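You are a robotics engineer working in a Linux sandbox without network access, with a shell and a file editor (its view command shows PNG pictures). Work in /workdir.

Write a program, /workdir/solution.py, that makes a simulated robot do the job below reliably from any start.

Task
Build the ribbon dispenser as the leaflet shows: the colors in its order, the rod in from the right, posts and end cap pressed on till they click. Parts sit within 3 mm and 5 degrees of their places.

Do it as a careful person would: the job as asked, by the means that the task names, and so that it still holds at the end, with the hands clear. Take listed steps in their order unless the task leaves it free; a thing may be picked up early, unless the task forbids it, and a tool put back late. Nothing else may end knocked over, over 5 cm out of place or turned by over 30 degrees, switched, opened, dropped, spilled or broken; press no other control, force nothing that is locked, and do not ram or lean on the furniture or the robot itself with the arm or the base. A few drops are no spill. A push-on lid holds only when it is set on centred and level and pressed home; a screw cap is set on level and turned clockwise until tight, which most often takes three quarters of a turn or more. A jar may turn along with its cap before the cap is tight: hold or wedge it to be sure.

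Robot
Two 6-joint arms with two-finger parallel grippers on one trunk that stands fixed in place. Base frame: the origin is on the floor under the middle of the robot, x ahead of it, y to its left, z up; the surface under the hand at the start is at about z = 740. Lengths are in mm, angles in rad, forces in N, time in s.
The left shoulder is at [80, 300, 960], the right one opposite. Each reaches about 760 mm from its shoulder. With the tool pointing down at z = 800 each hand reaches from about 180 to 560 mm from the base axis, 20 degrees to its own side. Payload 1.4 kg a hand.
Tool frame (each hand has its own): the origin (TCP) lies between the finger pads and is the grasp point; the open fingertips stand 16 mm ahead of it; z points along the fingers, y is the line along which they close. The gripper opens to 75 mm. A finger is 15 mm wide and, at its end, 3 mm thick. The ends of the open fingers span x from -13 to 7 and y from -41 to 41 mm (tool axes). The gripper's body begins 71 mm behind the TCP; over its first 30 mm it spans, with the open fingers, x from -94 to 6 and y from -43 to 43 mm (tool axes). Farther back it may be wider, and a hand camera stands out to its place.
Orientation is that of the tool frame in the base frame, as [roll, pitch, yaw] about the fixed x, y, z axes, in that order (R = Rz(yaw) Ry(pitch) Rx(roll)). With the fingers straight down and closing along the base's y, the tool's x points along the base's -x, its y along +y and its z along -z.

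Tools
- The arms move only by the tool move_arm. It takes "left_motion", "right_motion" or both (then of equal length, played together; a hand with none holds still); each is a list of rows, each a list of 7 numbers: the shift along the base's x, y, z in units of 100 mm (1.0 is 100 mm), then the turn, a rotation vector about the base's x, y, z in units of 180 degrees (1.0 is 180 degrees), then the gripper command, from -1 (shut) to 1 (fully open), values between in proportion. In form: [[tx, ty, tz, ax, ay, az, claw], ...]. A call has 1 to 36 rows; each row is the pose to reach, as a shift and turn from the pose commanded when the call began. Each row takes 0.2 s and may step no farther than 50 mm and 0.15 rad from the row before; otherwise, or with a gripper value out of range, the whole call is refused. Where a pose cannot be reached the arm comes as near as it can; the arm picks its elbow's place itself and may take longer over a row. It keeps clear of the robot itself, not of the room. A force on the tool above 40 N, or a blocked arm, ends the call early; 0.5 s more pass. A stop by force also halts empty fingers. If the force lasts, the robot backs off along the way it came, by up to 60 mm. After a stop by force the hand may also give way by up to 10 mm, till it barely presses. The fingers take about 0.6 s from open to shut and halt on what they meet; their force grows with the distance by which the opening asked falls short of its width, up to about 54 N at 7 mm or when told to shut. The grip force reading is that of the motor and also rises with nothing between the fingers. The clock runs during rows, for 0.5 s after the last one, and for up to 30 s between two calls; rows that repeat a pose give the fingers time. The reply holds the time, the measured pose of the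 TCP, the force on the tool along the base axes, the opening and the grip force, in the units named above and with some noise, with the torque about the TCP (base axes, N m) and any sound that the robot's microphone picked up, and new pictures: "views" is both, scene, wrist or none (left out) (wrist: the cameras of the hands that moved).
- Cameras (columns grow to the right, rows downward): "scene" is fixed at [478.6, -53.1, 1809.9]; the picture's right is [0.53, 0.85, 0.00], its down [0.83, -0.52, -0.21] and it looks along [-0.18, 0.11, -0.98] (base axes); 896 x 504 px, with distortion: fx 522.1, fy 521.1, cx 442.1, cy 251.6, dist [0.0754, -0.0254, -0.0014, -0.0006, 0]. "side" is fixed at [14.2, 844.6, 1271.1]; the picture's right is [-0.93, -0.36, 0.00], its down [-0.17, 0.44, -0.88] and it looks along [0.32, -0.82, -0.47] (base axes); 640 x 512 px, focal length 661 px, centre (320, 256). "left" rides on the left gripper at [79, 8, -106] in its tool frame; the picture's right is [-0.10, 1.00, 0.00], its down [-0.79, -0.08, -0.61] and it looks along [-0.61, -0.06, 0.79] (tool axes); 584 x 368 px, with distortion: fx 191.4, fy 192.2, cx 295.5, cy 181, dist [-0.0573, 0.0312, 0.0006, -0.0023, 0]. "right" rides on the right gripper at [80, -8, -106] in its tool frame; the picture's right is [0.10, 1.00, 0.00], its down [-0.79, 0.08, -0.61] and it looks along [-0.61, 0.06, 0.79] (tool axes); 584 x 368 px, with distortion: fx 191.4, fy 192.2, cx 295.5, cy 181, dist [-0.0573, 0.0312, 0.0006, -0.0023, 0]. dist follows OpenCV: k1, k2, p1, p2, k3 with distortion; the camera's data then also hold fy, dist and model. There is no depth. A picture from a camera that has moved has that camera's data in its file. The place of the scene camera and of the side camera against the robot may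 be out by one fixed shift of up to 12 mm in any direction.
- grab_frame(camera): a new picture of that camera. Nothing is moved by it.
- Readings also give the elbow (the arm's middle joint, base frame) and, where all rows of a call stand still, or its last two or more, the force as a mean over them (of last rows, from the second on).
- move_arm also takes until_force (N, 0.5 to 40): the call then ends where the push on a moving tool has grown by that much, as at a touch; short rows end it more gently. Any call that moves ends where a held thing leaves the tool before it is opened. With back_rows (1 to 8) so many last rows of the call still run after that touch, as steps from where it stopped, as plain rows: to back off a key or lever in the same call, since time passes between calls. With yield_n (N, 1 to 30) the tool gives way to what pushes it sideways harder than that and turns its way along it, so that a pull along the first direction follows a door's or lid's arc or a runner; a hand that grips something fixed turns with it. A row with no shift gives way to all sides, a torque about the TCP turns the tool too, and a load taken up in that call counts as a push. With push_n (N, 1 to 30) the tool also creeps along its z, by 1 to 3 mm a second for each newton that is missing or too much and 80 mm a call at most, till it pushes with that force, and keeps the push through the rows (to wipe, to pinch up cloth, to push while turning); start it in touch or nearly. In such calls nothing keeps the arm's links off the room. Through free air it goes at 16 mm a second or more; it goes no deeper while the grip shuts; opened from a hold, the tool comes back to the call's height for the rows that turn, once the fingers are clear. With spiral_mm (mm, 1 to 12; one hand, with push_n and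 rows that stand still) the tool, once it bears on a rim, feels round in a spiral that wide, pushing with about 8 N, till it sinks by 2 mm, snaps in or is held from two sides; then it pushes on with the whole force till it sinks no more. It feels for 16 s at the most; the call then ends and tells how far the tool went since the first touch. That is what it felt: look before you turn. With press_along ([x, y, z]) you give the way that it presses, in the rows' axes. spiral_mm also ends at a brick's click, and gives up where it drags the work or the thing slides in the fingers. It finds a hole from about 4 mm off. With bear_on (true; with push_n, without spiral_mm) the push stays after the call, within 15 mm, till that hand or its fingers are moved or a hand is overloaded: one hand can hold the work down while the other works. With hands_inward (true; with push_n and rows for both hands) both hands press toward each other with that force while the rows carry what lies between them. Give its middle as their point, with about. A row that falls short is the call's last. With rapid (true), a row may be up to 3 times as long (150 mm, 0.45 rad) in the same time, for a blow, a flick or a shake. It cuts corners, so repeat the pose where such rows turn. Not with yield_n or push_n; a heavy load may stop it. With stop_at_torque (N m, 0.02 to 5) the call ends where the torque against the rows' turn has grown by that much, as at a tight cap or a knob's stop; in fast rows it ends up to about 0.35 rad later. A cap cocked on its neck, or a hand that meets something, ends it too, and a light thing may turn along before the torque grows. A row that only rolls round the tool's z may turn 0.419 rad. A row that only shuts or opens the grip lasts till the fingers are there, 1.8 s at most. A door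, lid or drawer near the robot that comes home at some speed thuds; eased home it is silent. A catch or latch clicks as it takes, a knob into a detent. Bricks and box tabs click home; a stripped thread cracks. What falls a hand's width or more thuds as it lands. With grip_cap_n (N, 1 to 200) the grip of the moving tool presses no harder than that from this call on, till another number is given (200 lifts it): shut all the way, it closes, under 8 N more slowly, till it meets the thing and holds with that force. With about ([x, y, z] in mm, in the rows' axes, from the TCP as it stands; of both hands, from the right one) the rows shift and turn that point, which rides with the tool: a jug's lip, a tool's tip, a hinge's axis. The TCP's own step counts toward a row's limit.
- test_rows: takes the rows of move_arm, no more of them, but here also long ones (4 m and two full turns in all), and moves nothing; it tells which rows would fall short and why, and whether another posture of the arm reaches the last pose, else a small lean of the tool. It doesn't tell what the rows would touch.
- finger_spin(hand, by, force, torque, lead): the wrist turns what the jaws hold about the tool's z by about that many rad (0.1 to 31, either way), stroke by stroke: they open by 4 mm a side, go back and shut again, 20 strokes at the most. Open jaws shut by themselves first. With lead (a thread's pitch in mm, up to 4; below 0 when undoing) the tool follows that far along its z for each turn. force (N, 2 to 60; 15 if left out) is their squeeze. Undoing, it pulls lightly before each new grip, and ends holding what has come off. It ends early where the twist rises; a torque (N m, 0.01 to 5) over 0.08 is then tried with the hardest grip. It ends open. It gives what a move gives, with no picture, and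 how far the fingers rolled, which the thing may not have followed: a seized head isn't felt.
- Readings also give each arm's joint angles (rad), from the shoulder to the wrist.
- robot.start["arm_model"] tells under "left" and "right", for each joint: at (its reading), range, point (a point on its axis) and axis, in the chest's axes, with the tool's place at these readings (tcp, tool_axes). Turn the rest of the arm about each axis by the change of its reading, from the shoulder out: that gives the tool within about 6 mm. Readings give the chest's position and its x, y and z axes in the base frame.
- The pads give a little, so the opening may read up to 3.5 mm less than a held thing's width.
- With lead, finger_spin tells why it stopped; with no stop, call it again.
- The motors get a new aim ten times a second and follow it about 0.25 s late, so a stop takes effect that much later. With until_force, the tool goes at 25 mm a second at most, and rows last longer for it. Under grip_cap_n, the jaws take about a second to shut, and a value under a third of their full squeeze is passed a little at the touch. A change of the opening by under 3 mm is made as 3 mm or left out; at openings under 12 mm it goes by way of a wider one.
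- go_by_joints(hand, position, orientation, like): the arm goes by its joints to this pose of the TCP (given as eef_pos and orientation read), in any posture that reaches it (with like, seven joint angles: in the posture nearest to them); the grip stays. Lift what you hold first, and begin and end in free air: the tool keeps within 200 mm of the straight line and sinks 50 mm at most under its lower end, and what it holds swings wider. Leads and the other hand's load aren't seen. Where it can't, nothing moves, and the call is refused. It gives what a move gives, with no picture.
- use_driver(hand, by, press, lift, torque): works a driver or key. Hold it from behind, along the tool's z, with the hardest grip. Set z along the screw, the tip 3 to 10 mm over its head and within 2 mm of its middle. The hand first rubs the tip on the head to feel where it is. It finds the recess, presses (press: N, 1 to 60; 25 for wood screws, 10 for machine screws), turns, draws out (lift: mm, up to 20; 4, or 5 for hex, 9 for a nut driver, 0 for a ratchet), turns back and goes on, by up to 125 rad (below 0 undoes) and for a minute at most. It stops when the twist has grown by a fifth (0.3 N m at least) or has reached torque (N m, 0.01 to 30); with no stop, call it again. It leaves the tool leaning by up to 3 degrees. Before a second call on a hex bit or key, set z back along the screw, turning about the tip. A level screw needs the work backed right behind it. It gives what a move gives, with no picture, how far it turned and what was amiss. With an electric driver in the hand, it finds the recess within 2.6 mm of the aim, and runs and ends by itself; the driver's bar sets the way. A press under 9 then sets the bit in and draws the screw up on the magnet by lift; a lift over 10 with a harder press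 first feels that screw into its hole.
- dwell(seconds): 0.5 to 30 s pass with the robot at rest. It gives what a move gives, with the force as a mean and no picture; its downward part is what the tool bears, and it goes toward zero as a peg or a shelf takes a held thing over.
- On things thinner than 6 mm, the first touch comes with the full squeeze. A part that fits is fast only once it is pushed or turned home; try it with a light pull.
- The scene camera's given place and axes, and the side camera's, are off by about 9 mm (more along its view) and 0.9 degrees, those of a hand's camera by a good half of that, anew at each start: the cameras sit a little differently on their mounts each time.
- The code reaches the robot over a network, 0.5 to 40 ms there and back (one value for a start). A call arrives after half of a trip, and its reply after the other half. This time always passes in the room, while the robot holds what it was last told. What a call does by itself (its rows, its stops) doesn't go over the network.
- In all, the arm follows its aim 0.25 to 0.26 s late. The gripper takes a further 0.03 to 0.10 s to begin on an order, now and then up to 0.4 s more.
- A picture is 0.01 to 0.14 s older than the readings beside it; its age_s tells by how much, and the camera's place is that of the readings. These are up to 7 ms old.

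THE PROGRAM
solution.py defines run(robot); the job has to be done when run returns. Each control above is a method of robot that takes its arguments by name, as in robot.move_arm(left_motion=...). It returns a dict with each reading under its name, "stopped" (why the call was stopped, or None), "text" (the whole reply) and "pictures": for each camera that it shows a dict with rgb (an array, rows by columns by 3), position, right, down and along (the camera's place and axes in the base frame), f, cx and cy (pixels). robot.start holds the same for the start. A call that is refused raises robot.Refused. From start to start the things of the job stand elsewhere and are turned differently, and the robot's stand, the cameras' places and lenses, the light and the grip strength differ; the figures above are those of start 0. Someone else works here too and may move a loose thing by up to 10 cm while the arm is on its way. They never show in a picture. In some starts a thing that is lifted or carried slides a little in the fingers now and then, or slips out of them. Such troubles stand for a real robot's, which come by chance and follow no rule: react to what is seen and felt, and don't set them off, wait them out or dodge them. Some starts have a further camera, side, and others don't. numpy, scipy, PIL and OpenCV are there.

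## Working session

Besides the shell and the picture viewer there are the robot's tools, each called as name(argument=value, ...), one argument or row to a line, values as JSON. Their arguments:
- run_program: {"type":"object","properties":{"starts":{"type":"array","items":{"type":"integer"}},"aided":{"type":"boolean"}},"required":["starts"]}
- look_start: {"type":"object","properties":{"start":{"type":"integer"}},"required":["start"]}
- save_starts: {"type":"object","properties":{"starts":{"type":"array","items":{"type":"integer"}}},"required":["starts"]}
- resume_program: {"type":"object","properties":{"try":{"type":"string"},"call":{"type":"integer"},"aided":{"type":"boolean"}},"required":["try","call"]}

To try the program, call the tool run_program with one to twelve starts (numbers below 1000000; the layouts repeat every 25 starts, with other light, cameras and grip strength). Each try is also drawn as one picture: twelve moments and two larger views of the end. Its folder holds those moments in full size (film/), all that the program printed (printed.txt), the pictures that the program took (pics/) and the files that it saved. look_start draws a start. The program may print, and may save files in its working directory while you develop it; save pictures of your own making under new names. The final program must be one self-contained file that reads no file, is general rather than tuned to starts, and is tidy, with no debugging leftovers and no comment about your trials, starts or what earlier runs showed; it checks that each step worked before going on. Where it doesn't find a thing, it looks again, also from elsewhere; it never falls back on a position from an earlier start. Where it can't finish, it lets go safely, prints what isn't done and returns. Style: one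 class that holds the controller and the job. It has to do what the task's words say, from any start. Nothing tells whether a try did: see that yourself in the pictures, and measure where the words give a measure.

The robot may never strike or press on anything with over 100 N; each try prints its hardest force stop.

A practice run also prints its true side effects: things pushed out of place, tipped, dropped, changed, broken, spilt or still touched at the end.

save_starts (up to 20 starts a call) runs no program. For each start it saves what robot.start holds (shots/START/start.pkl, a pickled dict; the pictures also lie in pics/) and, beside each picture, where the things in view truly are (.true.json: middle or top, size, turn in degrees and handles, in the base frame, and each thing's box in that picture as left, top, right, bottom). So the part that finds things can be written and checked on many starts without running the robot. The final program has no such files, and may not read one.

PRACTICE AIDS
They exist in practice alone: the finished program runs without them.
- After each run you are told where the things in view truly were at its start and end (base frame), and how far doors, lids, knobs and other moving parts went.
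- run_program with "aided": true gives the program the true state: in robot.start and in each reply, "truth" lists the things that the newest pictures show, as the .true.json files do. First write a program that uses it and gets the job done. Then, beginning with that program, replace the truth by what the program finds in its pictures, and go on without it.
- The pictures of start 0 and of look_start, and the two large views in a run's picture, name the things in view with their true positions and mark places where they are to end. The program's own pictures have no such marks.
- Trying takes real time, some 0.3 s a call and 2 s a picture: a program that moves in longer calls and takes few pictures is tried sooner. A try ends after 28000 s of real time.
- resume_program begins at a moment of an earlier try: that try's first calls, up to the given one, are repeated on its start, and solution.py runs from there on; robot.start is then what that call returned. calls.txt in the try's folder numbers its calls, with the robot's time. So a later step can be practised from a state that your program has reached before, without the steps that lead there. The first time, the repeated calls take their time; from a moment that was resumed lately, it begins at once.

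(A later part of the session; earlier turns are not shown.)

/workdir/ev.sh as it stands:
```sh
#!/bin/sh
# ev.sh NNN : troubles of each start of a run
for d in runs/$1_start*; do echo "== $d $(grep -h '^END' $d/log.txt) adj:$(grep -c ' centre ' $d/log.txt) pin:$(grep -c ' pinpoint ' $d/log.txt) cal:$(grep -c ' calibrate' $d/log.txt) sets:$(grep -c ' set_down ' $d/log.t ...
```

View /tmp/v1.png

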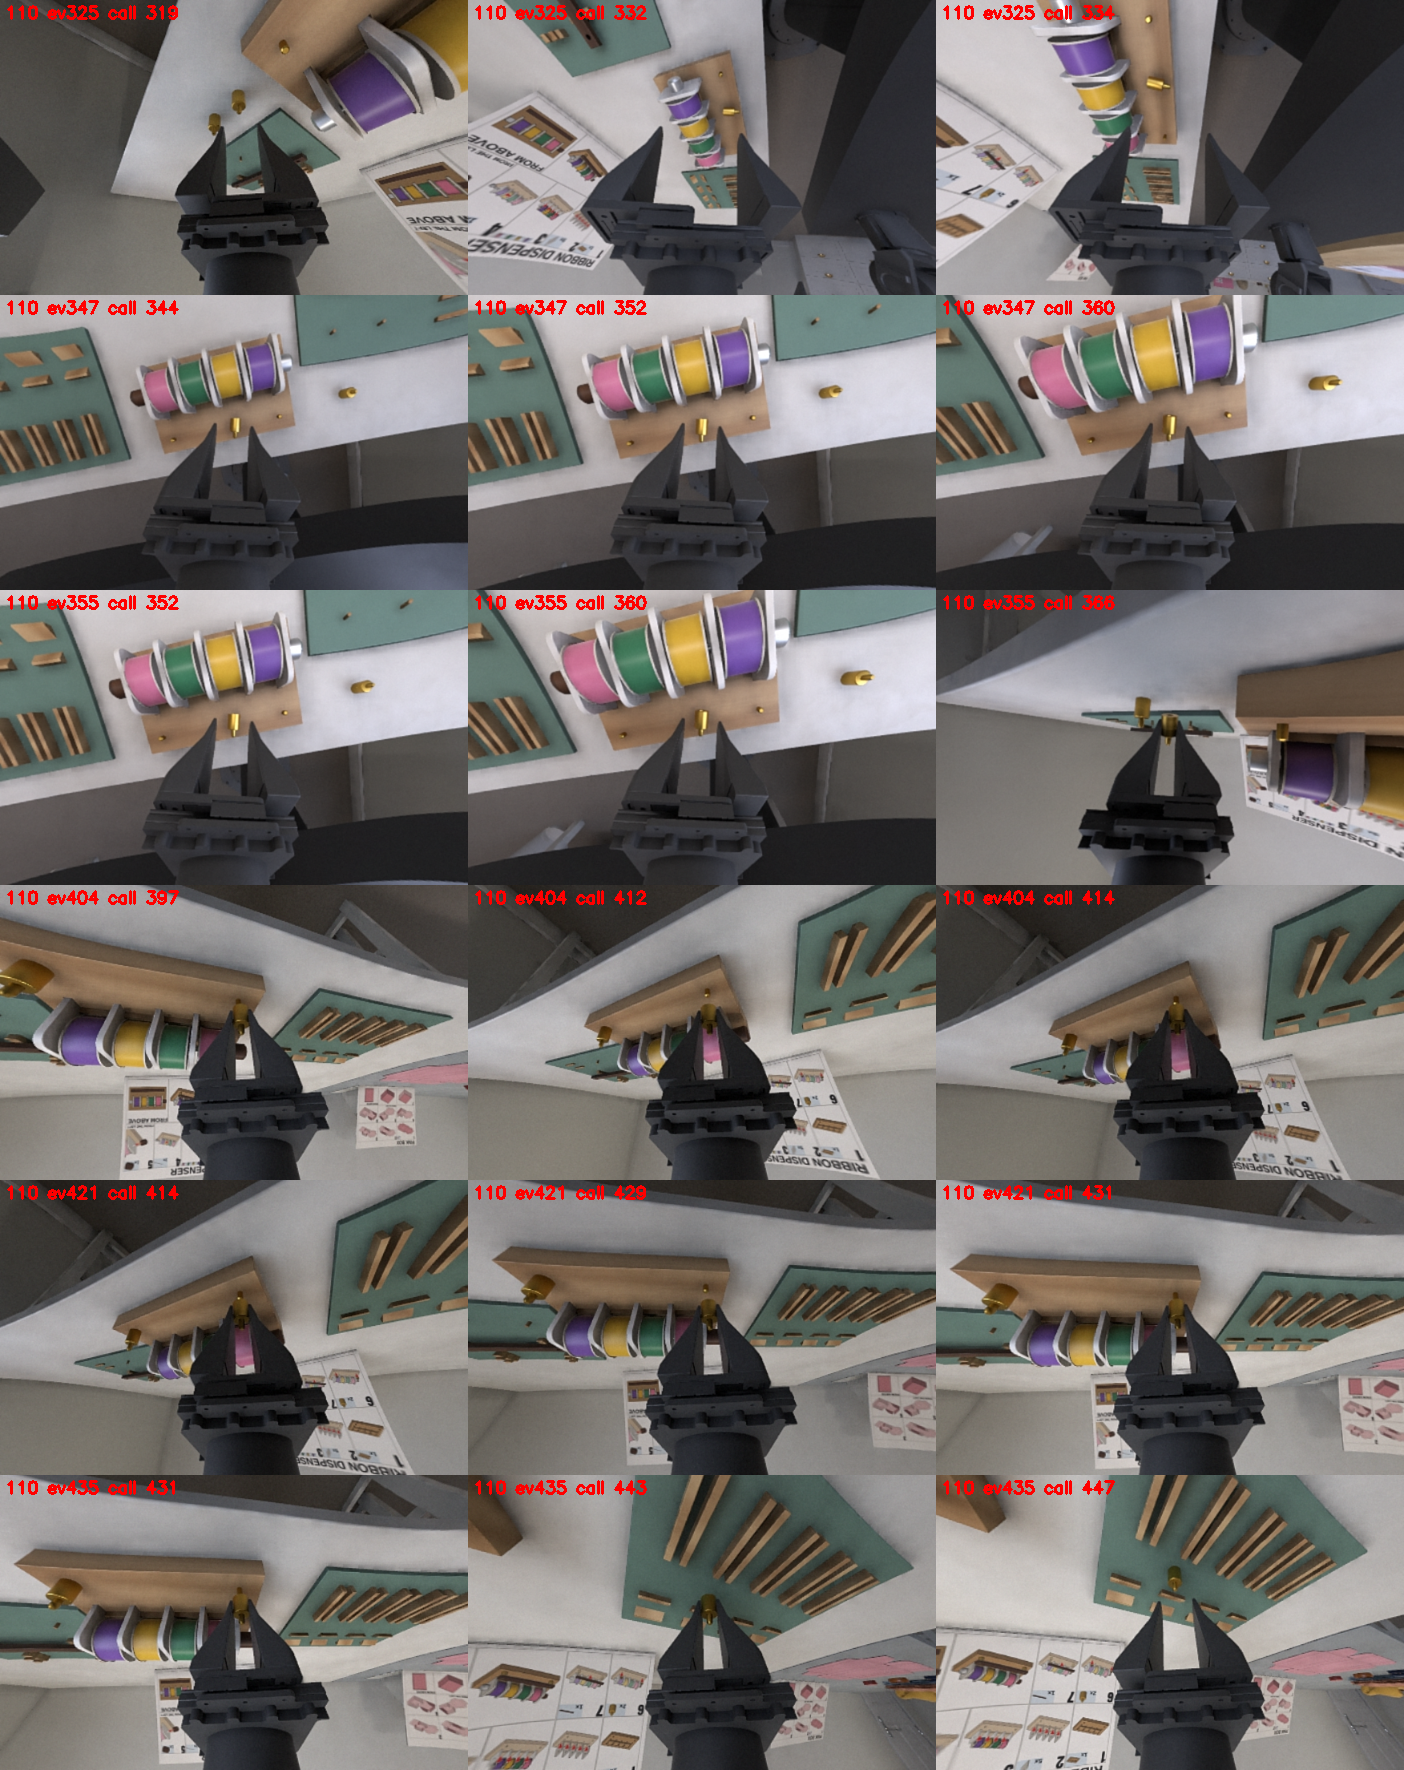

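View /tmp/v2.png

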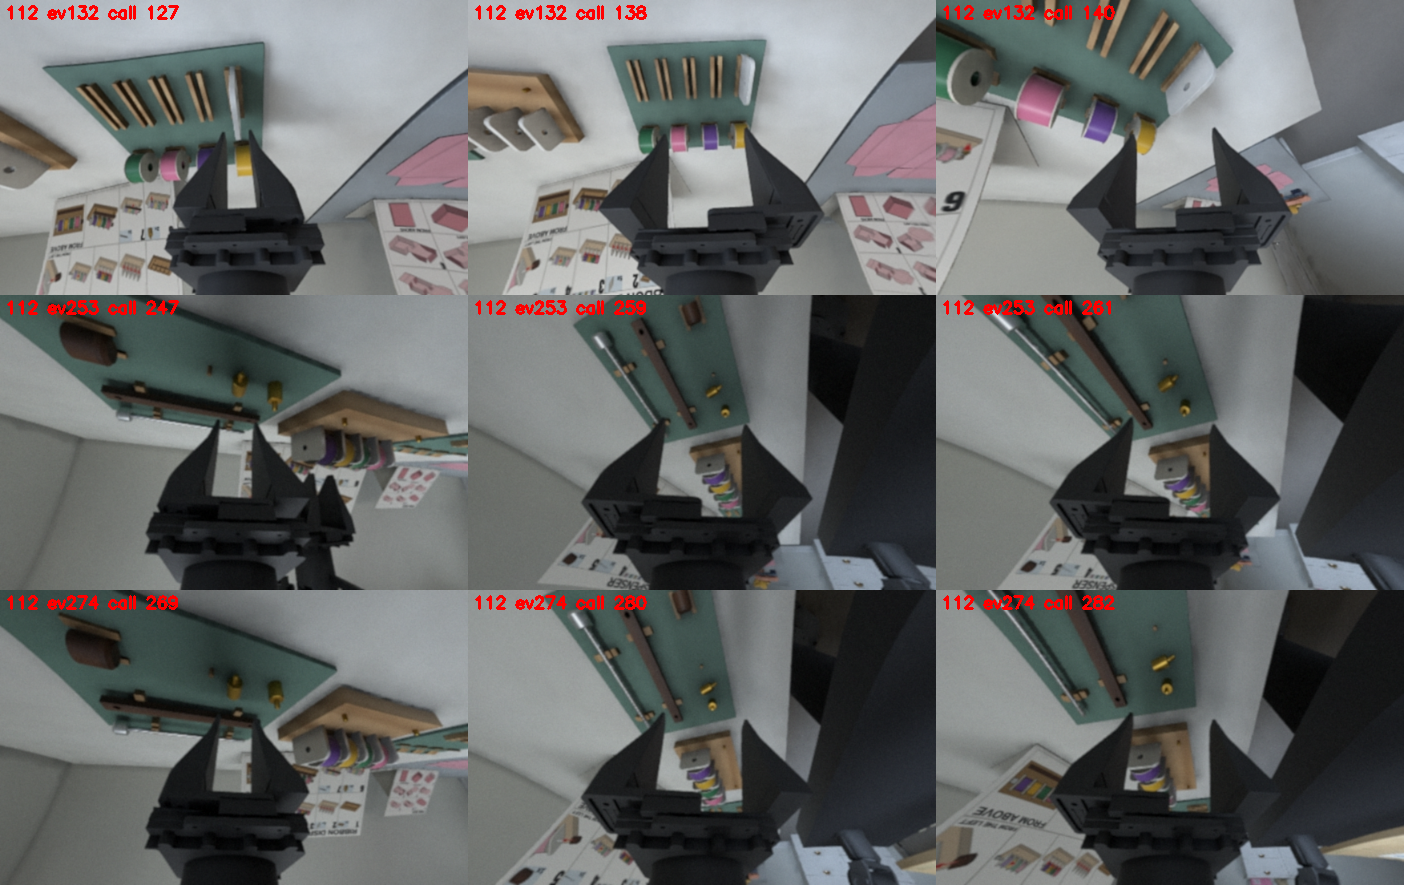

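View /tmp/v3.png

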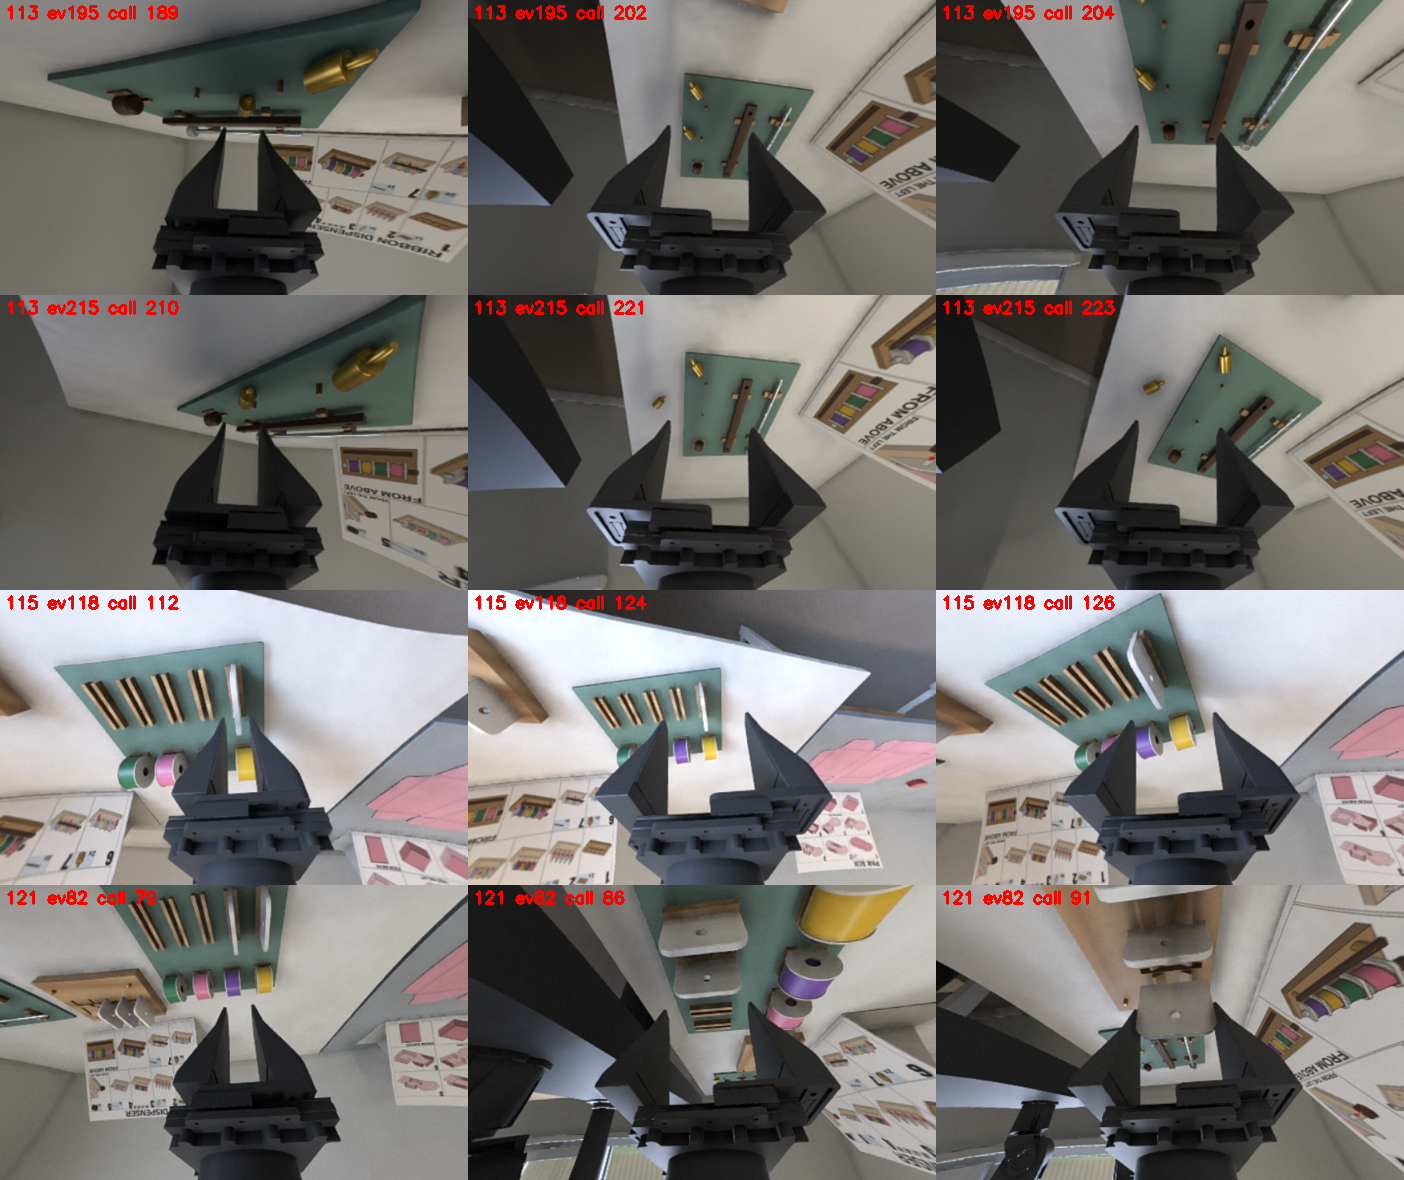

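```bash
cd /workdir && cat mk.sh && ./mk.sh && wc -l solution.py && sed -n '2530,$p' solution.py | cut -c1-200 | head -150
```

```text
#!/bin/sh
cat src/*.py xlib.py $1 > solution.py && python3 -c "import ast;ast.parse(open('solution.py').read())"
2646 solution.py
    def __init__(s,r): s.r=r;s.start=r.start;s.n=0;s.note(r.start.get('truth') or []);s.Refused=r.Refused
    def note(s,T):
        old=s.__dict__.setdefault('seen',{});s.latest={}
        for t in T:
            c=np.array(t['centre']);L=old.setdefault(t['name'],[])
            if not any(np.abs(c-p).max()<1.5 for p in L):
                if s.n>12 and 'divider' not in t['name']: say('        truth',t['name'],c.astype(int).tolist(),t.get('yaw'),t.get('tilt'))
                L.append(c)
    def __getattr__(s,name):
        def call(**k):
            r=s.last=getattr(s.r,name)(**k);s.n+=1
            if r.get('truth'): s.note(r['truth'])
            odd=[l for l in r['text'].split('\n') if name!='grab_frame' and not l.startswith(('stops so far','left_','right_','time_s','chest','left joints','right joints','truth')) and l.strip()]
            if odd: say('   !',s.n,' | '.join(odd)[:300])
            return r
        return call
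def nm(o):
    if isinstance(o,(Body,Seat)): return o.name
    if isinstance(o,np.ndarray) and o.shape==(4,4):
        return '<%d %d %d|yaw %d lean %d side %d>'%(*o[:3,3],np.arctan2(-o[0,1],o[1,1])/DEG,np.arctan2(-o[2,0],-o[2,2])/DEG,np.arcsin(np.clip(o[2,1],-1,1))/DEG)
    if isinstance(o,(float,np.floating)): return '%.1f'%o
    if isinstance(o,(tuple,list)): return '('+' '.join(map(nm,o[:6]))+')'
    if isinstance(o,np.ndarray) and o.size>6 or isinstance(o,(Picture,dict)): return '.'
    return str(o)
SC=[]
def spy_see(f):
    def g(self,picture,bodies,scene,*a,**k):
        r=f(self,picture,bodies,scene,*a,**k)
        if r[1]>=FEW_EDGES and 'limit' not in k: SC.append(f'{bodies[0].name[:4]}{r[0]*10:.0f}')
        return r
    return g
Belief.see=spy_see(Belief.see)
def light(s):
    idx={id(b):i for i,b in enumerate(s.belief.bodies)}
    return dict(cov=s.belief.cov.astype(np.float64),bodies=[(b.name,b.state,idx.get(id(b.parent)),b.local,{k:(v.copy() if isinstance(v,np.ndarray) else v) for k,v in vars(b).items() if k in('lost','su
      held=[a.held and s.parts.index(a.held) for a in s.arms],parts=[idx[id(p)] for p in s.parts],order=s.order,edge=s.edge,wall=s.wall,seated=[t.part and s.parts.index(t.part) for t in s.seats])
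class X(Builder):
    shots=0
    def shoot(s,camera):
        s.shots+=1;p=super().shoot(camera);r=s.robot.last;d=dict(r['pictures'][camera.name]);d['rgb']=cv2.imencode('.png',np.asarray(d['rgb']))[1];p.number=s.shots
        pickle.dump((light(s),camera.name,d,r.get('truth'),dict(s.robot.latest)),open(f'snap{s.shots:03d}.pkl','wb'));return p
    def dump(s,picture):
        sc=s.scene(picture);E=Edges(picture,[b for b in sc if b.state is not None and b not in s.arms and b is not s.leaflet]+[picture.hands[1]],sc)
        if not len(E.pixel): return
        E.search(3)
        cv2.imwrite(f'v{picture.number:03d}.jpg',overlay(picture,E))
    def study(s,picture,focus=()):
        SC.clear();r=super().study(picture,focus);s.dump(picture)
        pickle.dump([s.parts.index(p) for p in focus],open(f'snap{picture.number:03d}.pkl','ab'))
        say(f'    v{s.shots} {picture.camera.name[0]} [{",".join(p.name[:4] for p in focus)}]',' '.join(SC),'MISSED '+r[0].name if r else '');return r
    def suppose(s,*a):
        r=super().suppose(*a);s.merits.append(round(r));return r
    merits=[]
    def find(s,pictures,part,*a):
        t=time.process_time();r=super().find(pictures,part,*a);[s.dump(p) for p in pictures]
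        say(f'    v{s.shots} find{len(pictures)}',part.name,r,part.place,'z',part.pose[:3,2].round(2).tolist(),'x',part.pose[:3,0].round(2).tolist(),'%.1fs'%(time.process_time()-t),sorted(set(s.merits
    def offset(s,part,seat):
        r=super().offset(part,seat)
        if part.parent in s.arms and sys._getframe(1).f_code.co_name=='insert' and getattr(s,'lastoff',0)!=r[0]: s.lastoff=r[0];say('      off %.1f'%r[0],r[1],'F',np.array(s.reply[part.parent.name+'_c
        return r
    def misfit(s,part,seat):
        if sys._getframe(1).f_code.co_name=='engaged': return super().misfit(part,seat)
        H=s.base.pose@seat.local;G=part.nearest(H,part.pose);Rb=s.base.pose[:3,:3]
        say('    misfit',seat.name,Rb.T@(part.place-H[:3,3]),Rb.T@rotvec(part.pose[:3,:3]@G[:3,:3].T)/DEG,'doubt',d6(s.belief.doubt(part,s.base)))
        return super().misfit(part,seat)
    def grip(s,arm,o):
        super().grip(arm,o)
        if o==31: say('    centre',arm.width,arm.place,s.reply[arm.name+'_contact_force'])
        if o==0: say('    shut',arm.width,s.reply[arm.name+'_grip_force'])
    def play(s,aims,**k):
        super().play(aims,**k)
        if sys._getframe(1).f_code.co_name in('push','drag'): say('      ',[(a.name[0],a.place.round(1).tolist(),s.reply[a.name+'_contact_force'],s.reply[a.name+'_torque']) for a in aims])
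    def attempt(s,step,*a,**k):
        r=s.robot;s.robot=None;pic=s.__dict__.pop('pic',None)
        pickle.dump((s.__dict__|{'reply':None},r.n),open(f'state{r.n:04d}.pkl','wb'));s.robot=r
        return super().attempt(step,*a,**k)
def traced(name):
    f=getattr(X,name)
    def g(s,*a,**k):
        t=time.process_time()
        if name not in('plan','misfit','site','vantage','meeting'): say(f'{s.robot.n} {s.reply["time_s"]:.0f}s {name}',*map(nm,a))
        try: r=f(s,*a,**k)
        except (ValueError,cv2.error) as e:
            say('CRASH',name,traceback.format_exc()[-500:]);raise
        except Halt as e:
            if name=='build': say('FAILED',e)
            if name in('fit','place_base','recover','prepare','inspect','centre','push_rod_home'): say('HALT',e)
            raise
        if name in('plan','misfit','site','vantage','meeting'): say(f'  {name} ->',nm(r),'%.1fs'%(time.process_time()-t))
        return r
    setattr(X,name,g)
for n in 'try_release survey sweep hand_over calibrate put_aside pinpoint fit inspect centre push_rod_home place_base prepare take set_down insert press park plan site vantage meeting'.split(): traced
def refresh(x):
    for k,v in dict(shunned=[],credible=65.,confused=False).items(): x.__dict__.setdefault(k,v)
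    for p in x.parts:
        f={'base':base,'divider':divider,'rod':rod,'end cap':cap,'post':post,'bar':bar,'spool board':lambda:Part('spool board',spool_board_shape()),'rod board':lambda:Part('rod board',rod_board_shape(
        p.__dict__.update({k:v for k,v in vars(f()).items() if k not in('parent','local','state','lost','sure','stray','doubted','refuted') or k not in vars(p)})
    for b in x.belief.bodies+x.hands+[x.trunk,x.leaflet]: b.__dict__.setdefault('plate',False)
    x.trunk.solids,x.leaflet.solids=trunk_shape(),leaflet_shape()
    for a in x.arms:
        n=Arm(a.name,a.side);a.__dict__.update({k:v for k,v in vars(n).items() if k not in vars(a) or k=='solids'})
        for f,g in zip(a.fingers,n.fingers): f.solids=g.solids
def run(robot):
    import types
    m=types.ModuleType(__name__);m.__dict__.update(globals());sys.modules[__name__]=m
    if robot.start['time_s']>0:
        x=X.__new__(X);src=open('/workdir/resume.txt').read().strip();d,n=pickle.load(open(src,'rb'));x.__dict__.update(d);x.robot=Spy(robot);x.robot.n=n;x.reply=robot.start
        say('resumed',src)
        refresh(x)
        old=[s.part for s in x.seats];x.lay_out()
        for s,p in zip(x.seats,old): s.part=p
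    else: x=X(Spy(robot))
    try:
        if robot.start['time_s']>0: X.build=X.assemble
        traced('build');x.run()
    except Exception: say('CRASH',traceback.format_exc()[-1500:]);print(traceback.format_exc()[-150:])
    [s.part and x.misfit(s.part,s) for s in x.seats];say('END',sum(bool(s.part) for s in x.seats),x.shots,'pictures, cpu',round(time.process_time()),'odd',[round(a.oddness()) for a in x.arms],__import
```

run_program(
  starts=[110,115,121],
)

```text
start 110: the program ran to its end; ended at 887 s after 480 calls; force stops 0; side effects: none; picture: runs/050_start110/film.png
truly, at the start (base frame, mm): dispenser base middle [481.0, 60.0, 758.0], turned 23.0 degrees; white divider middle [345.0, 468.0, 779.0], turned -89.0 degrees; white divider middle [345.0, 422.0, 779.0], turned -89.0 degrees; white divider middle [346.0, 376.0, 779.0], turned -89.0 degrees; white divider middle [347.0, 330.0, 779.0], turned -89.0 degrees; white divider middle [348.0, 284.0, 779.0], turned -89.0 degrees; pink ribbon spool middle [462.0, 346.0, 776.0], turned 1.0 degrees; green ribbon spool middle [463.0, 282.0, 776.0], turned 1.0 degrees; yellow ribbon spool middle [460.0, 474.0, 776.0], turned 1.0 degrees; purple ribbon spool middle [461.0, 410.0, 776.0], turned 1.0 degrees; spool rod middle [566.0, -215.0, 764.0], turned 178.0 degrees; dark guide bar middle [500.0, -211.0, 760.0], turned -92.0 degrees; rod end cap middle [421.0, -282.0, 759.0], turned -3.0 degrees; brass guide post middle [429.0, -150.0, 756.0], turned 23.0 degrees; brass guide post middle [422.0, -217.0, 756.0], turned -40.0 degrees; spool board middle [401.0, 377.0, 750.0], turned -89.0 degrees
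truly, at the end (base frame, mm): dispenser base middle [372.0, 58.0, 758.0], turned -90.0 degrees; white divider middle [392.0, 142.0, 785.0], turned -90.0 degrees; white divider middle [392.0, 16.0, 785.0], turned -90.0 degrees; white divider middle [392.0, 58.0, 785.0], turned -90.0 degrees; white divider middle [392.0, 100.0, 785.0], turned -90.0 degrees; white divider middle [391.0, -24.0, 785.0], turned -90.0 degrees; pink ribbon spool middle [392.0, 121.0, 794.0], turned 0.0 degrees; green ribbon spool middle [391.0, 78.0, 794.0], turned 0.0 degrees; yellow ribbon spool middle [391.0, 38.0, 794.0], turned 0.0 degrees; purple ribbon spool middle [391.0, -4.0, 794.0], turned 0.0 degrees; spool rod middle [391.0, 60.0, 794.0], turned -180.0 degrees; dark guide bar middle [324.0, 59.0, 791.0], turned -90.0 degrees; rod end cap middle [391.0, 161.0, 794.0], turned -179.0 degrees; brass guide post middle [324.0, 142.0, 781.0], turned -97.0 degrees; brass guide post middle [324.0, -26.0, 781.0], turned 124.0 degrees; spool board middle [401.0, 377.0, 750.0], turned -89.0 degrees
The dispenser is built.

start 115: the program ran to its end; ended at 760 s after 418 calls; force stops 0; side effects: none; picture: runs/050_start115/film.png
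truly, at the start (base frame, mm): dispenser base middle [414.0, 189.0, 758.0], turned 26.0 degrees; white divider middle [350.0, 543.0, 779.0], turned -74.0 degrees; white divider middle [363.0, 498.0, 779.0], turned -74.0 degrees; white divider middle [376.0, 454.0, 779.0], turned -74.0 degrees; white divider middle [388.0, 410.0, 779.0], turned -74.0 degrees; white divider middle [401.0, 366.0, 779.0], turned -74.0 degrees; pink ribbon spool middle [496.0, 455.0, 776.0], turned 16.0 degrees; green ribbon spool middle [514.0, 394.0, 776.0], turned 16.0 degrees; yellow ribbon spool middle [461.0, 578.0, 776.0], turned 16.0 degrees; purple ribbon spool middle [478.0, 517.0, 776.0], turned 16.0 degrees; spool rod middle [535.0, -89.0, 764.0], turned -162.0 degrees; dark guide bar middle [473.0, -108.0, 760.0], turned -72.0 degrees; rod end cap middle [424.0, -203.0, 759.0], turned 18.0 degrees; brass guide post middle [400.0, -38.0, 756.0], turned -95.0 degrees; brass guide post middle [432.0, -93.0, 756.0], turned 48.0 degrees; spool board middle [429.0, 469.0, 750.0], turned -74.0 degrees
truly, at the end (base frame, mm): dispenser base middle [351.0, 137.0, 758.0], turned -88.0 degrees; white divider middle [373.0, 53.0, 785.0], turned -88.0 degrees; white divider middle [372.0, 95.0, 785.0], turned -88.0 degrees; white divider middle [371.0, 137.0, 785.0], turned -88.0 degrees; white divider middle [370.0, 179.0, 785.0], turned -88.0 degrees; white divider middle [368.0, 221.0, 785.0], turned -88.0 degrees; pink ribbon spool middle [370.0, 201.0, 794.0], turned -178.0 degrees; green ribbon spool middle [371.0, 160.0, 794.0], turned -178.0 degrees; yellow ribbon spool middle [371.0, 117.0, 794.0], turned -178.0 degrees; purple ribbon spool middle [373.0, 77.0, 794.0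], turned -178.0 degrees; spool rod middle [370.0, 135.0, 794.0], turned -178.0 degrees; dark guide bar middle [303.0, 136.0, 791.0], turned -88.0 degrees; rod end cap middle [367.0, 236.0, 794.0], turned 2.0 degrees; brass guide post middle [306.0, 52.0, 781.0], turned 23.0 degrees; brass guide post middle [301.0, 220.0, 781.0], turned 92.0 degrees; spool board middle [429.0, 469.0, 750.0], turned -74.0 degrees
The dispenser is built.

start 121: the program ran to its end; ended at 747 s after 405 calls; force stops 0; side effects: none; picture: runs/050_start121/film.png
truly, at the start (base frame, mm): dispenser base middle [399.0, -51.0, 758.0], turned -99.0 degrees; white divider middle [267.0, 356.0, 779.0], turned -91.0 degrees; white divider middle [266.0, 310.0, 779.0], turned -91.0 degrees; white divider middle [265.0, 264.0, 779.0], turned -91.0 degrees; white divider middle [264.0, 218.0, 779.0], turned -91.0 degrees; white divider middle [263.0, 172.0, 779.0], turned -91.0 degrees; pink ribbon spool middle [380.0, 230.0, 776.0], turned -1.0 degrees; green ribbon spool middle [379.0, 166.0, 776.0], turned -1.0 degrees; yellow ribbon spool middle [383.0, 358.0, 776.0], turned -1.0 degrees; purple ribbon spool middle [381.0, 294.0, 776.0], turned -1.0 degrees; spool rod middle [428.0, -318.0, 764.0], turned -177.0 degrees; dark guide bar middle [363.0, -321.0, 760.0], turned -87.0 degrees; rod end cap middle [292.0, -400.0, 759.0], turned 3.0 degrees; brass guide post middle [249.0, -243.0, 756.0], turned -162.0 degrees; brass guide post middle [302.0, -284.0, 756.0], turned -27.0 degrees; spool board middle [320.0, 263.0, 750.0], turned -91.0 degrees
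truly, at the end (base frame, mm): dispenser base middle [398.0, -15.0, 758.0], turned -90.0 degrees; white divider middle [417.0, -98.0, 785.0], turned -90.0 degrees; white divider middle [417.0, -58.0, 785.0], turned -90.0 degrees; white divider middle [417.0, -16.0, 785.0], turned -90.0 degrees; white divider middle [417.0, 26.0, 785.0], turned -90.0 degrees; white divider middle [418.0, 68.0, 785.0], turned -90.0 degrees; pink ribbon spool middle [418.0, 48.0, 794.0], turned 0.0 degrees; green ribbon spool middle [418.0, 6.0, 794.0], turned 0.0 degrees; yellow ribbon spool middle [418.0, -36.0, 794.0], turned 0.0 degrees; purple ribbon spool middle [418.0, -78.0, 794.0], turned 0.0 degrees; spool rod middle [416.0, -14.0, 794.0], turned -180.0 degrees; dark guide bar middle [350.0, -16.0, 791.0], turned 90.0 degrees; rod end cap middle [417.0, 87.0, 794.0], turned -1.0 degrees; brass guide post middle [350.0, 69.0, 781.0], turned -124.0 degrees; brass guide post middle [349.0, -99.0, 781.0], turned 171.0 degrees; rod board middle [357.0, -321.0, 752.0], turned -87.0 degrees
The dispenser is built.
```

```bash
cd /workdir && ./ev.sh 050; awk '/inspect/{f=1} f' runs/050_start115/log.txt | cut -c1-220
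```

```text
== runs/050_start110 END 14 111 pictures, cpu 102 odd [12, 22] 343 MB adj:2 pin:2 cal:1 sets:4
   ! 50 stopped in row 6 (left hand): the held thing left the tool; the commanded pose is now the measured one
HALT stopped in row 6 (left hand): the held thing left the tool; the commanded pose is now the measured one
== runs/050_start115 END 14 88 pictures, cpu 69 odd [13, 12] 269 MB adj:2 pin:0 cal:1 sets:3
   ! 32 left hand out of reach, approached as far as the arm can: row 1 (row 1: joint 6 at its end (1 is at the shoulder); short b
HALT a pose was out of reach
   ! 36 left hand out of reach, approached as far as the arm can: row 1 (row 1: joint 6 at its end (1 is at the shoulder); short b
   ! 317 left hand out of reach, approached as far as the arm can: row 4 (row 4: the arm would meet the robot's body; short by 5.0
== runs/050_start121 END 14 97 pictures, cpu 95 odd [40, 15] 269 MB adj:0 pin:0 cal:2 sets:4
   ! 89 left hand out of reach, approached as far as the arm can: row 8 (row 8: the arm would meet the robot's body; short by 9.0 
HALT a pose was out of reach
382 665s inspect
  vantage -> (2.7 <383 175 881|yaw -95 lean 1 side -3>) 0.1s
382 665s park right
    v83 l [base,divi,divi,divi,divi,divi,pink,gree,yell,purp,rod,end ,post,post,bar] base7 base7 rod 9 pink8 gree8 yell6 yell6 purp7 purp7 bar6 bar6 end 9 divi8 divi8 post8 divi8 divi8 divi7 divi7 divi5 divi5 divi7 divi8
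  vantage -> (3.0 <348 90 883|yaw 138 lean 4 side -9>) 0.1s
386 681s park left
    v84 r [base,divi,divi,divi,divi,divi,pink,gree,yell,purp,rod,end ,post,post,bar] base7 base7 spoo8 rod 9 purp7 purp7 yell7 yell8 gree8 gree8 rod4 rod3 pink7 pink7 bar8 bar8 divi8 post9 divi9 end 8 end 9 divi8 divi9 d
390 697s centre pink spool
390 697s park right
    v85 l [pink] base7 spoo9 rod 9 pink9 gree8 yell7 purp7 rod8 bar7 end 9 divi8 divi9 divi9 divi8 divi8 
    centre 30.4 [370.4 198.5 832.3] [-0.2, 0.4, -0.1]
401 720s inspect
  vantage -> (2.1 <403 207 893|yaw 14 lean 9 side -4>) 0.1s
    v86 l [base,divi,divi,divi,divi,divi,pink,gree,yell,purp,rod,end ,post,post,bar] spoo9 base7 base7 rod 9 pink9 gree8 yell7 yell7 purp7 purp7 rod8 end 8 divi9 divi8 divi8 divi8 divi9 
  vantage -> (3.0 <352 89 890|yaw 152 lean 0 side -8>) 0.1s
403 722s park left
    v87 r [base,divi,divi,divi,divi,divi,pink,gree,yell,purp,rod,end ,post,post,bar] base8 base7 spoo8 rod 9 purp7 purp7 yell8 yell8 gree7 gree7 pink8 pink8 rod3 rod3 bar8 bar8 divi8 divi7 divi8 post9 end 10 divi8 divi8 
407 737s push_rod_home
407 737s take right rod <106 0 4|yaw -180 lean 59 side -10> 22.0 13
    v88 r [rod] base7 spoo7 rod5 rod5 bar8 post9 divi8 
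    shut 20.5 50.0
       [('r', [374.8, 30.4, 798.2], [-0.3, 0.2, -0.9], [-0.12, 0.01, 0.0])]
       [('r', [374.8, 33.0, 800.1], [0.3, -2.0, -1.0], [-0.11, -0.01, -0.05])]
       [('r', [374.8, 32.3, 799.1], [0.2, 0.0, -0.5], [-0.05, 0.03, -0.07])]
417 754s park left
417 754s park right
    misfit divider [ 0.3 -0.5  0. ] [-0.2 -0.6  0.2] doubt [0.4 0.3 0.5 0.8 0.6 0.3]
    misfit divider [-0.  -0.2 -0.3] [-0.3 -0.1  0.2] doubt [0.3 0.3 0.4 0.5 0.5 0.3]
    misfit divider [ 0.  -0.3 -0.2] [-0.2 -0.   0.1] doubt [0.3 0.2 0.3 0.5 0.5 0.3]
    misfit divider [-0.2 -0.4 -0.2] [0.1 0.2 0.1] doubt [0.3 0.2 0.3 0.5 0.5 0.3]
    misfit divider [ 0.7  0.3 -0.3] [-0.   0.2  0.2] doubt [0.3 0.2 0.2 0.3 0.4 0.3]
    misfit pink spool [-0.5  0.3 -0.1] [-0.  -1.1 -0.1] doubt [0.3 0.2 0.3 0.  0.5 0.4]
    misfit green spool [-0.8 -0.  -0.4] [ 0.  -1.7 -0.3] doubt [0.3 0.2 0.3 0.  0.5 0.4]
    misfit yellow spool [ 0.2 -1.  -0.4] [ 0.  -1.9  0. ] doubt [0.3 0.2 0.3 0.  0.5 0.4]
    misfit purple spool [-0.9  0.  -0.5] [-0.  -1.8  0. ] doubt [0.3 0.2 0.3 0.  0.5 0.4]
    misfit rod [-0. -0.  0.] [0. 0. 0.] doubt [3.  0.4 0.2 0.  0.1 0.2]
    misfit end cap [ 2.1 -0.2 -0.5] [-0.  -1.3  0.7] doubt [0.8 0.5 1.  0.  2.7 2.3]
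    misfit post [-0. -0. -0.] [-0.   0.1 -0. ] doubt [0.3 0.3 1.1 0.8 0.9 0. ]
    misfit post [ 0.1 -0.2 -0.2] [-0.1 -0.  -0. ] doubt [0.3 0.3 0.6 0.8 0.8 0. ]
    misfit bar [-0.4 -0.1 -0.9] [ 0.4 -0.2  0.1] doubt [0.4 0.3 0.4 0.6 0.3 0.2]
    misfit divider [ 0.3 -0.5  0. ] [-0.2 -0.6  0.2] doubt [0.4 0.3 0.5 0.8 0.6 0.3]
    misfit divider [-0.  -0.2 -0.3] [-0.3 -0.1  0.2] doubt [0.3 0.3 0.4 0.5 0.5 0.3]
    misfit divider [ 0.  -0.3 -0.2] [-0.2 -0.   0.1] doubt [0.3 0.2 0.3 0.5 0.5 0.3]
    misfit divider [-0.2 -0.4 -0.2] [0.1 0.2 0.1] doubt [0.3 0.2 0.3 0.5 0.5 0.3]
    misfit divider [ 0.7  0.3 -0.3] [-0.   0.2  0.2] doubt [0.3 0.2 0.2 0.3 0.4 0.3]
    misfit pink spool [-0.5  0.3 -0.1] [-0.  -1.1 -0.1] doubt [0.3 0.2 0.3 0.  0.5 0.4]
    misfit green spool [-0.8 -0.  -0.4] [ 0.  -1.7 -0.3] doubt [0.3 0.2 0.3 0.  0.5 0.4]
    misfit yellow spool [ 0.2 -1.  -0.4] [ 0.  -1.9  0. ] doubt [0.3 0.2 0.3 0.  0.5 0.4]
    misfit purple spool [-0.9  0.  -0.5] [-0.  -1.8  0. ] doubt [0.3 0.2 0.3 0.  0.5 0.4]
    misfit rod [-0. -0.  0.] [0. 0. 0.] doubt [3.  0.4 0.2 0.  0.1 0.2]
    misfit end cap [ 2.1 -0.2 -0.5] [-0.  -1.3  0.7] doubt [0.8 0.5 1.  0.  2.7 2.3]
    misfit post [-0. -0. -0.] [-0.   0.1 -0. ] doubt [0.3 0.3 1.1 0.8 0.9 0. ]
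    misfit post [ 0.1 -0.2 -0.2] [-0.1 -0.  -0. ] doubt [0.3 0.3 0.6 0.8 0.8 0. ]
    misfit bar [-0.4 -0.1 -0.9] [ 0.4 -0.2  0.1] doubt [0.4 0.3 0.4 0.6 0.3 0.2]
END 14 88 pictures, cpu 69 odd [13, 12] 269 MB
```

```bash
cd /workdir && ls runs/050_start115/pics | tail -14; python3 - <<'E'
import cv2,numpy as np,glob
P=sorted(glob.glob('/workdir/runs/050_start115/pics/*.png'))
print(P[-6:])
a=cv2.imread(P[-2]);b=cv2.imread('/workdir/runs/050_start115/v087.jpg');print(a.shape,b.shape)
cv2.imwrite('/tmp/v.png',np.vstack([cv2.resize(a,b.shape[1::-1],interpolation=cv2.INTER_CUBIC),b]))
E
sed -n 38,80p off.py; ls runs | sed 's/_.*//' | uniq -c | tr '\n' ' '; df -h . | tail -1
```

```text
428_right.json
428_right.png
432_left.json
432_left.png
437_right.json
437_right.png
440_left.json
440_left.png
450_left.json
450_left.png
455_right.json
455_right.png
457_right.json
457_right.png
['/workdir/runs/050_start115/pics/432_left.png', '/workdir/runs/050_start115/pics/437_right.png', '/workdir/runs/050_start115/pics/440_left.png', '/workdir/runs/050_start115/pics/450_left.png', '/workdir/runs/050_start115/pics/455_right.png', '/workdir/runs/050_start115/pics/457_right.png']
(368, 584, 3) (736, 1168, 3)
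    def __init__(s,n): s.start=pickle.load(open('/workdir/shots/%d/start.pkl'%n,'rb'))
def snap(run,n,x=None):
    """builder as it was just after picture n was taken; picture; focus; truth"""
    f=open(f'/workdir/runs/{run}/snap{n:03d}.pkl','rb');L,cam,d,truth,_=pickle.load(f)
    try: focus=pickle.load(f)
    except EOFError: focus=[]
    if x is None:
        r=Fake(int(run.split('start')[1])%25)
        if 'side' not in [b[0] for b in L['bodies']]: r.start['pictures'].pop('side',None)
        else: r.start['pictures'].setdefault('side',r.start['pictures']['scene'])
        x=Builder(r)
    B=x.belief
    if len(L['bodies'])>len(B.bodies): B.put(x.leaflet,np.eye(4))
    B.cov=L['cov'].copy()
    for b,(name,state,par,local,v) in zip(B.bodies,L['bodies']):
        assert b.name==name,(b.name,name);b.parent=None if par is None else B.bodies[par];b.local=local;b.__dict__.update({k:(w.copy() if isinstance(w,np.ndarray) else w) for k,w in v.items()})
    for a,h in zip(x.arms,L['held']): a.held=None if h is None else x.parts[h];a.set_width(a.width)
    x.order,x.edge,x.wall=L['order'],L['edge'],L['wall']
    if L['seated']:
        x.lay_out()
        for s,k in zip(x.seats,L['seated']): s.part=None if k is None else x.parts[k]
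    d=dict(d);d['rgb']=cv2.imdecode(d['rgb'],1);c=(x.cameras|{a.name:a.camera for a in x.arms})[cam]
    return x,Picture(d,c,x.hands),[x.parts[k] for k in focus],truth
      1 003       6 004       1 005       1 006       1 007       1 008       1 009       1 010       1 011       1 012       1 013       1 014       1 015       1 016       1 017       2 018       1 019       4 020       4 021       8 022       4 023       6 024       6 025       6 026       6 027       1 028       1 029       4 030       2 031       6 032       6 033       6 034       8 035      10 036       1 037      12 038       1 039       1 040       1 041       8 042       8 043      10 044       1 045       6 046       4 047      12 048      12 049       3 050 /dev/vda        252G   26G   56G  32% /
```

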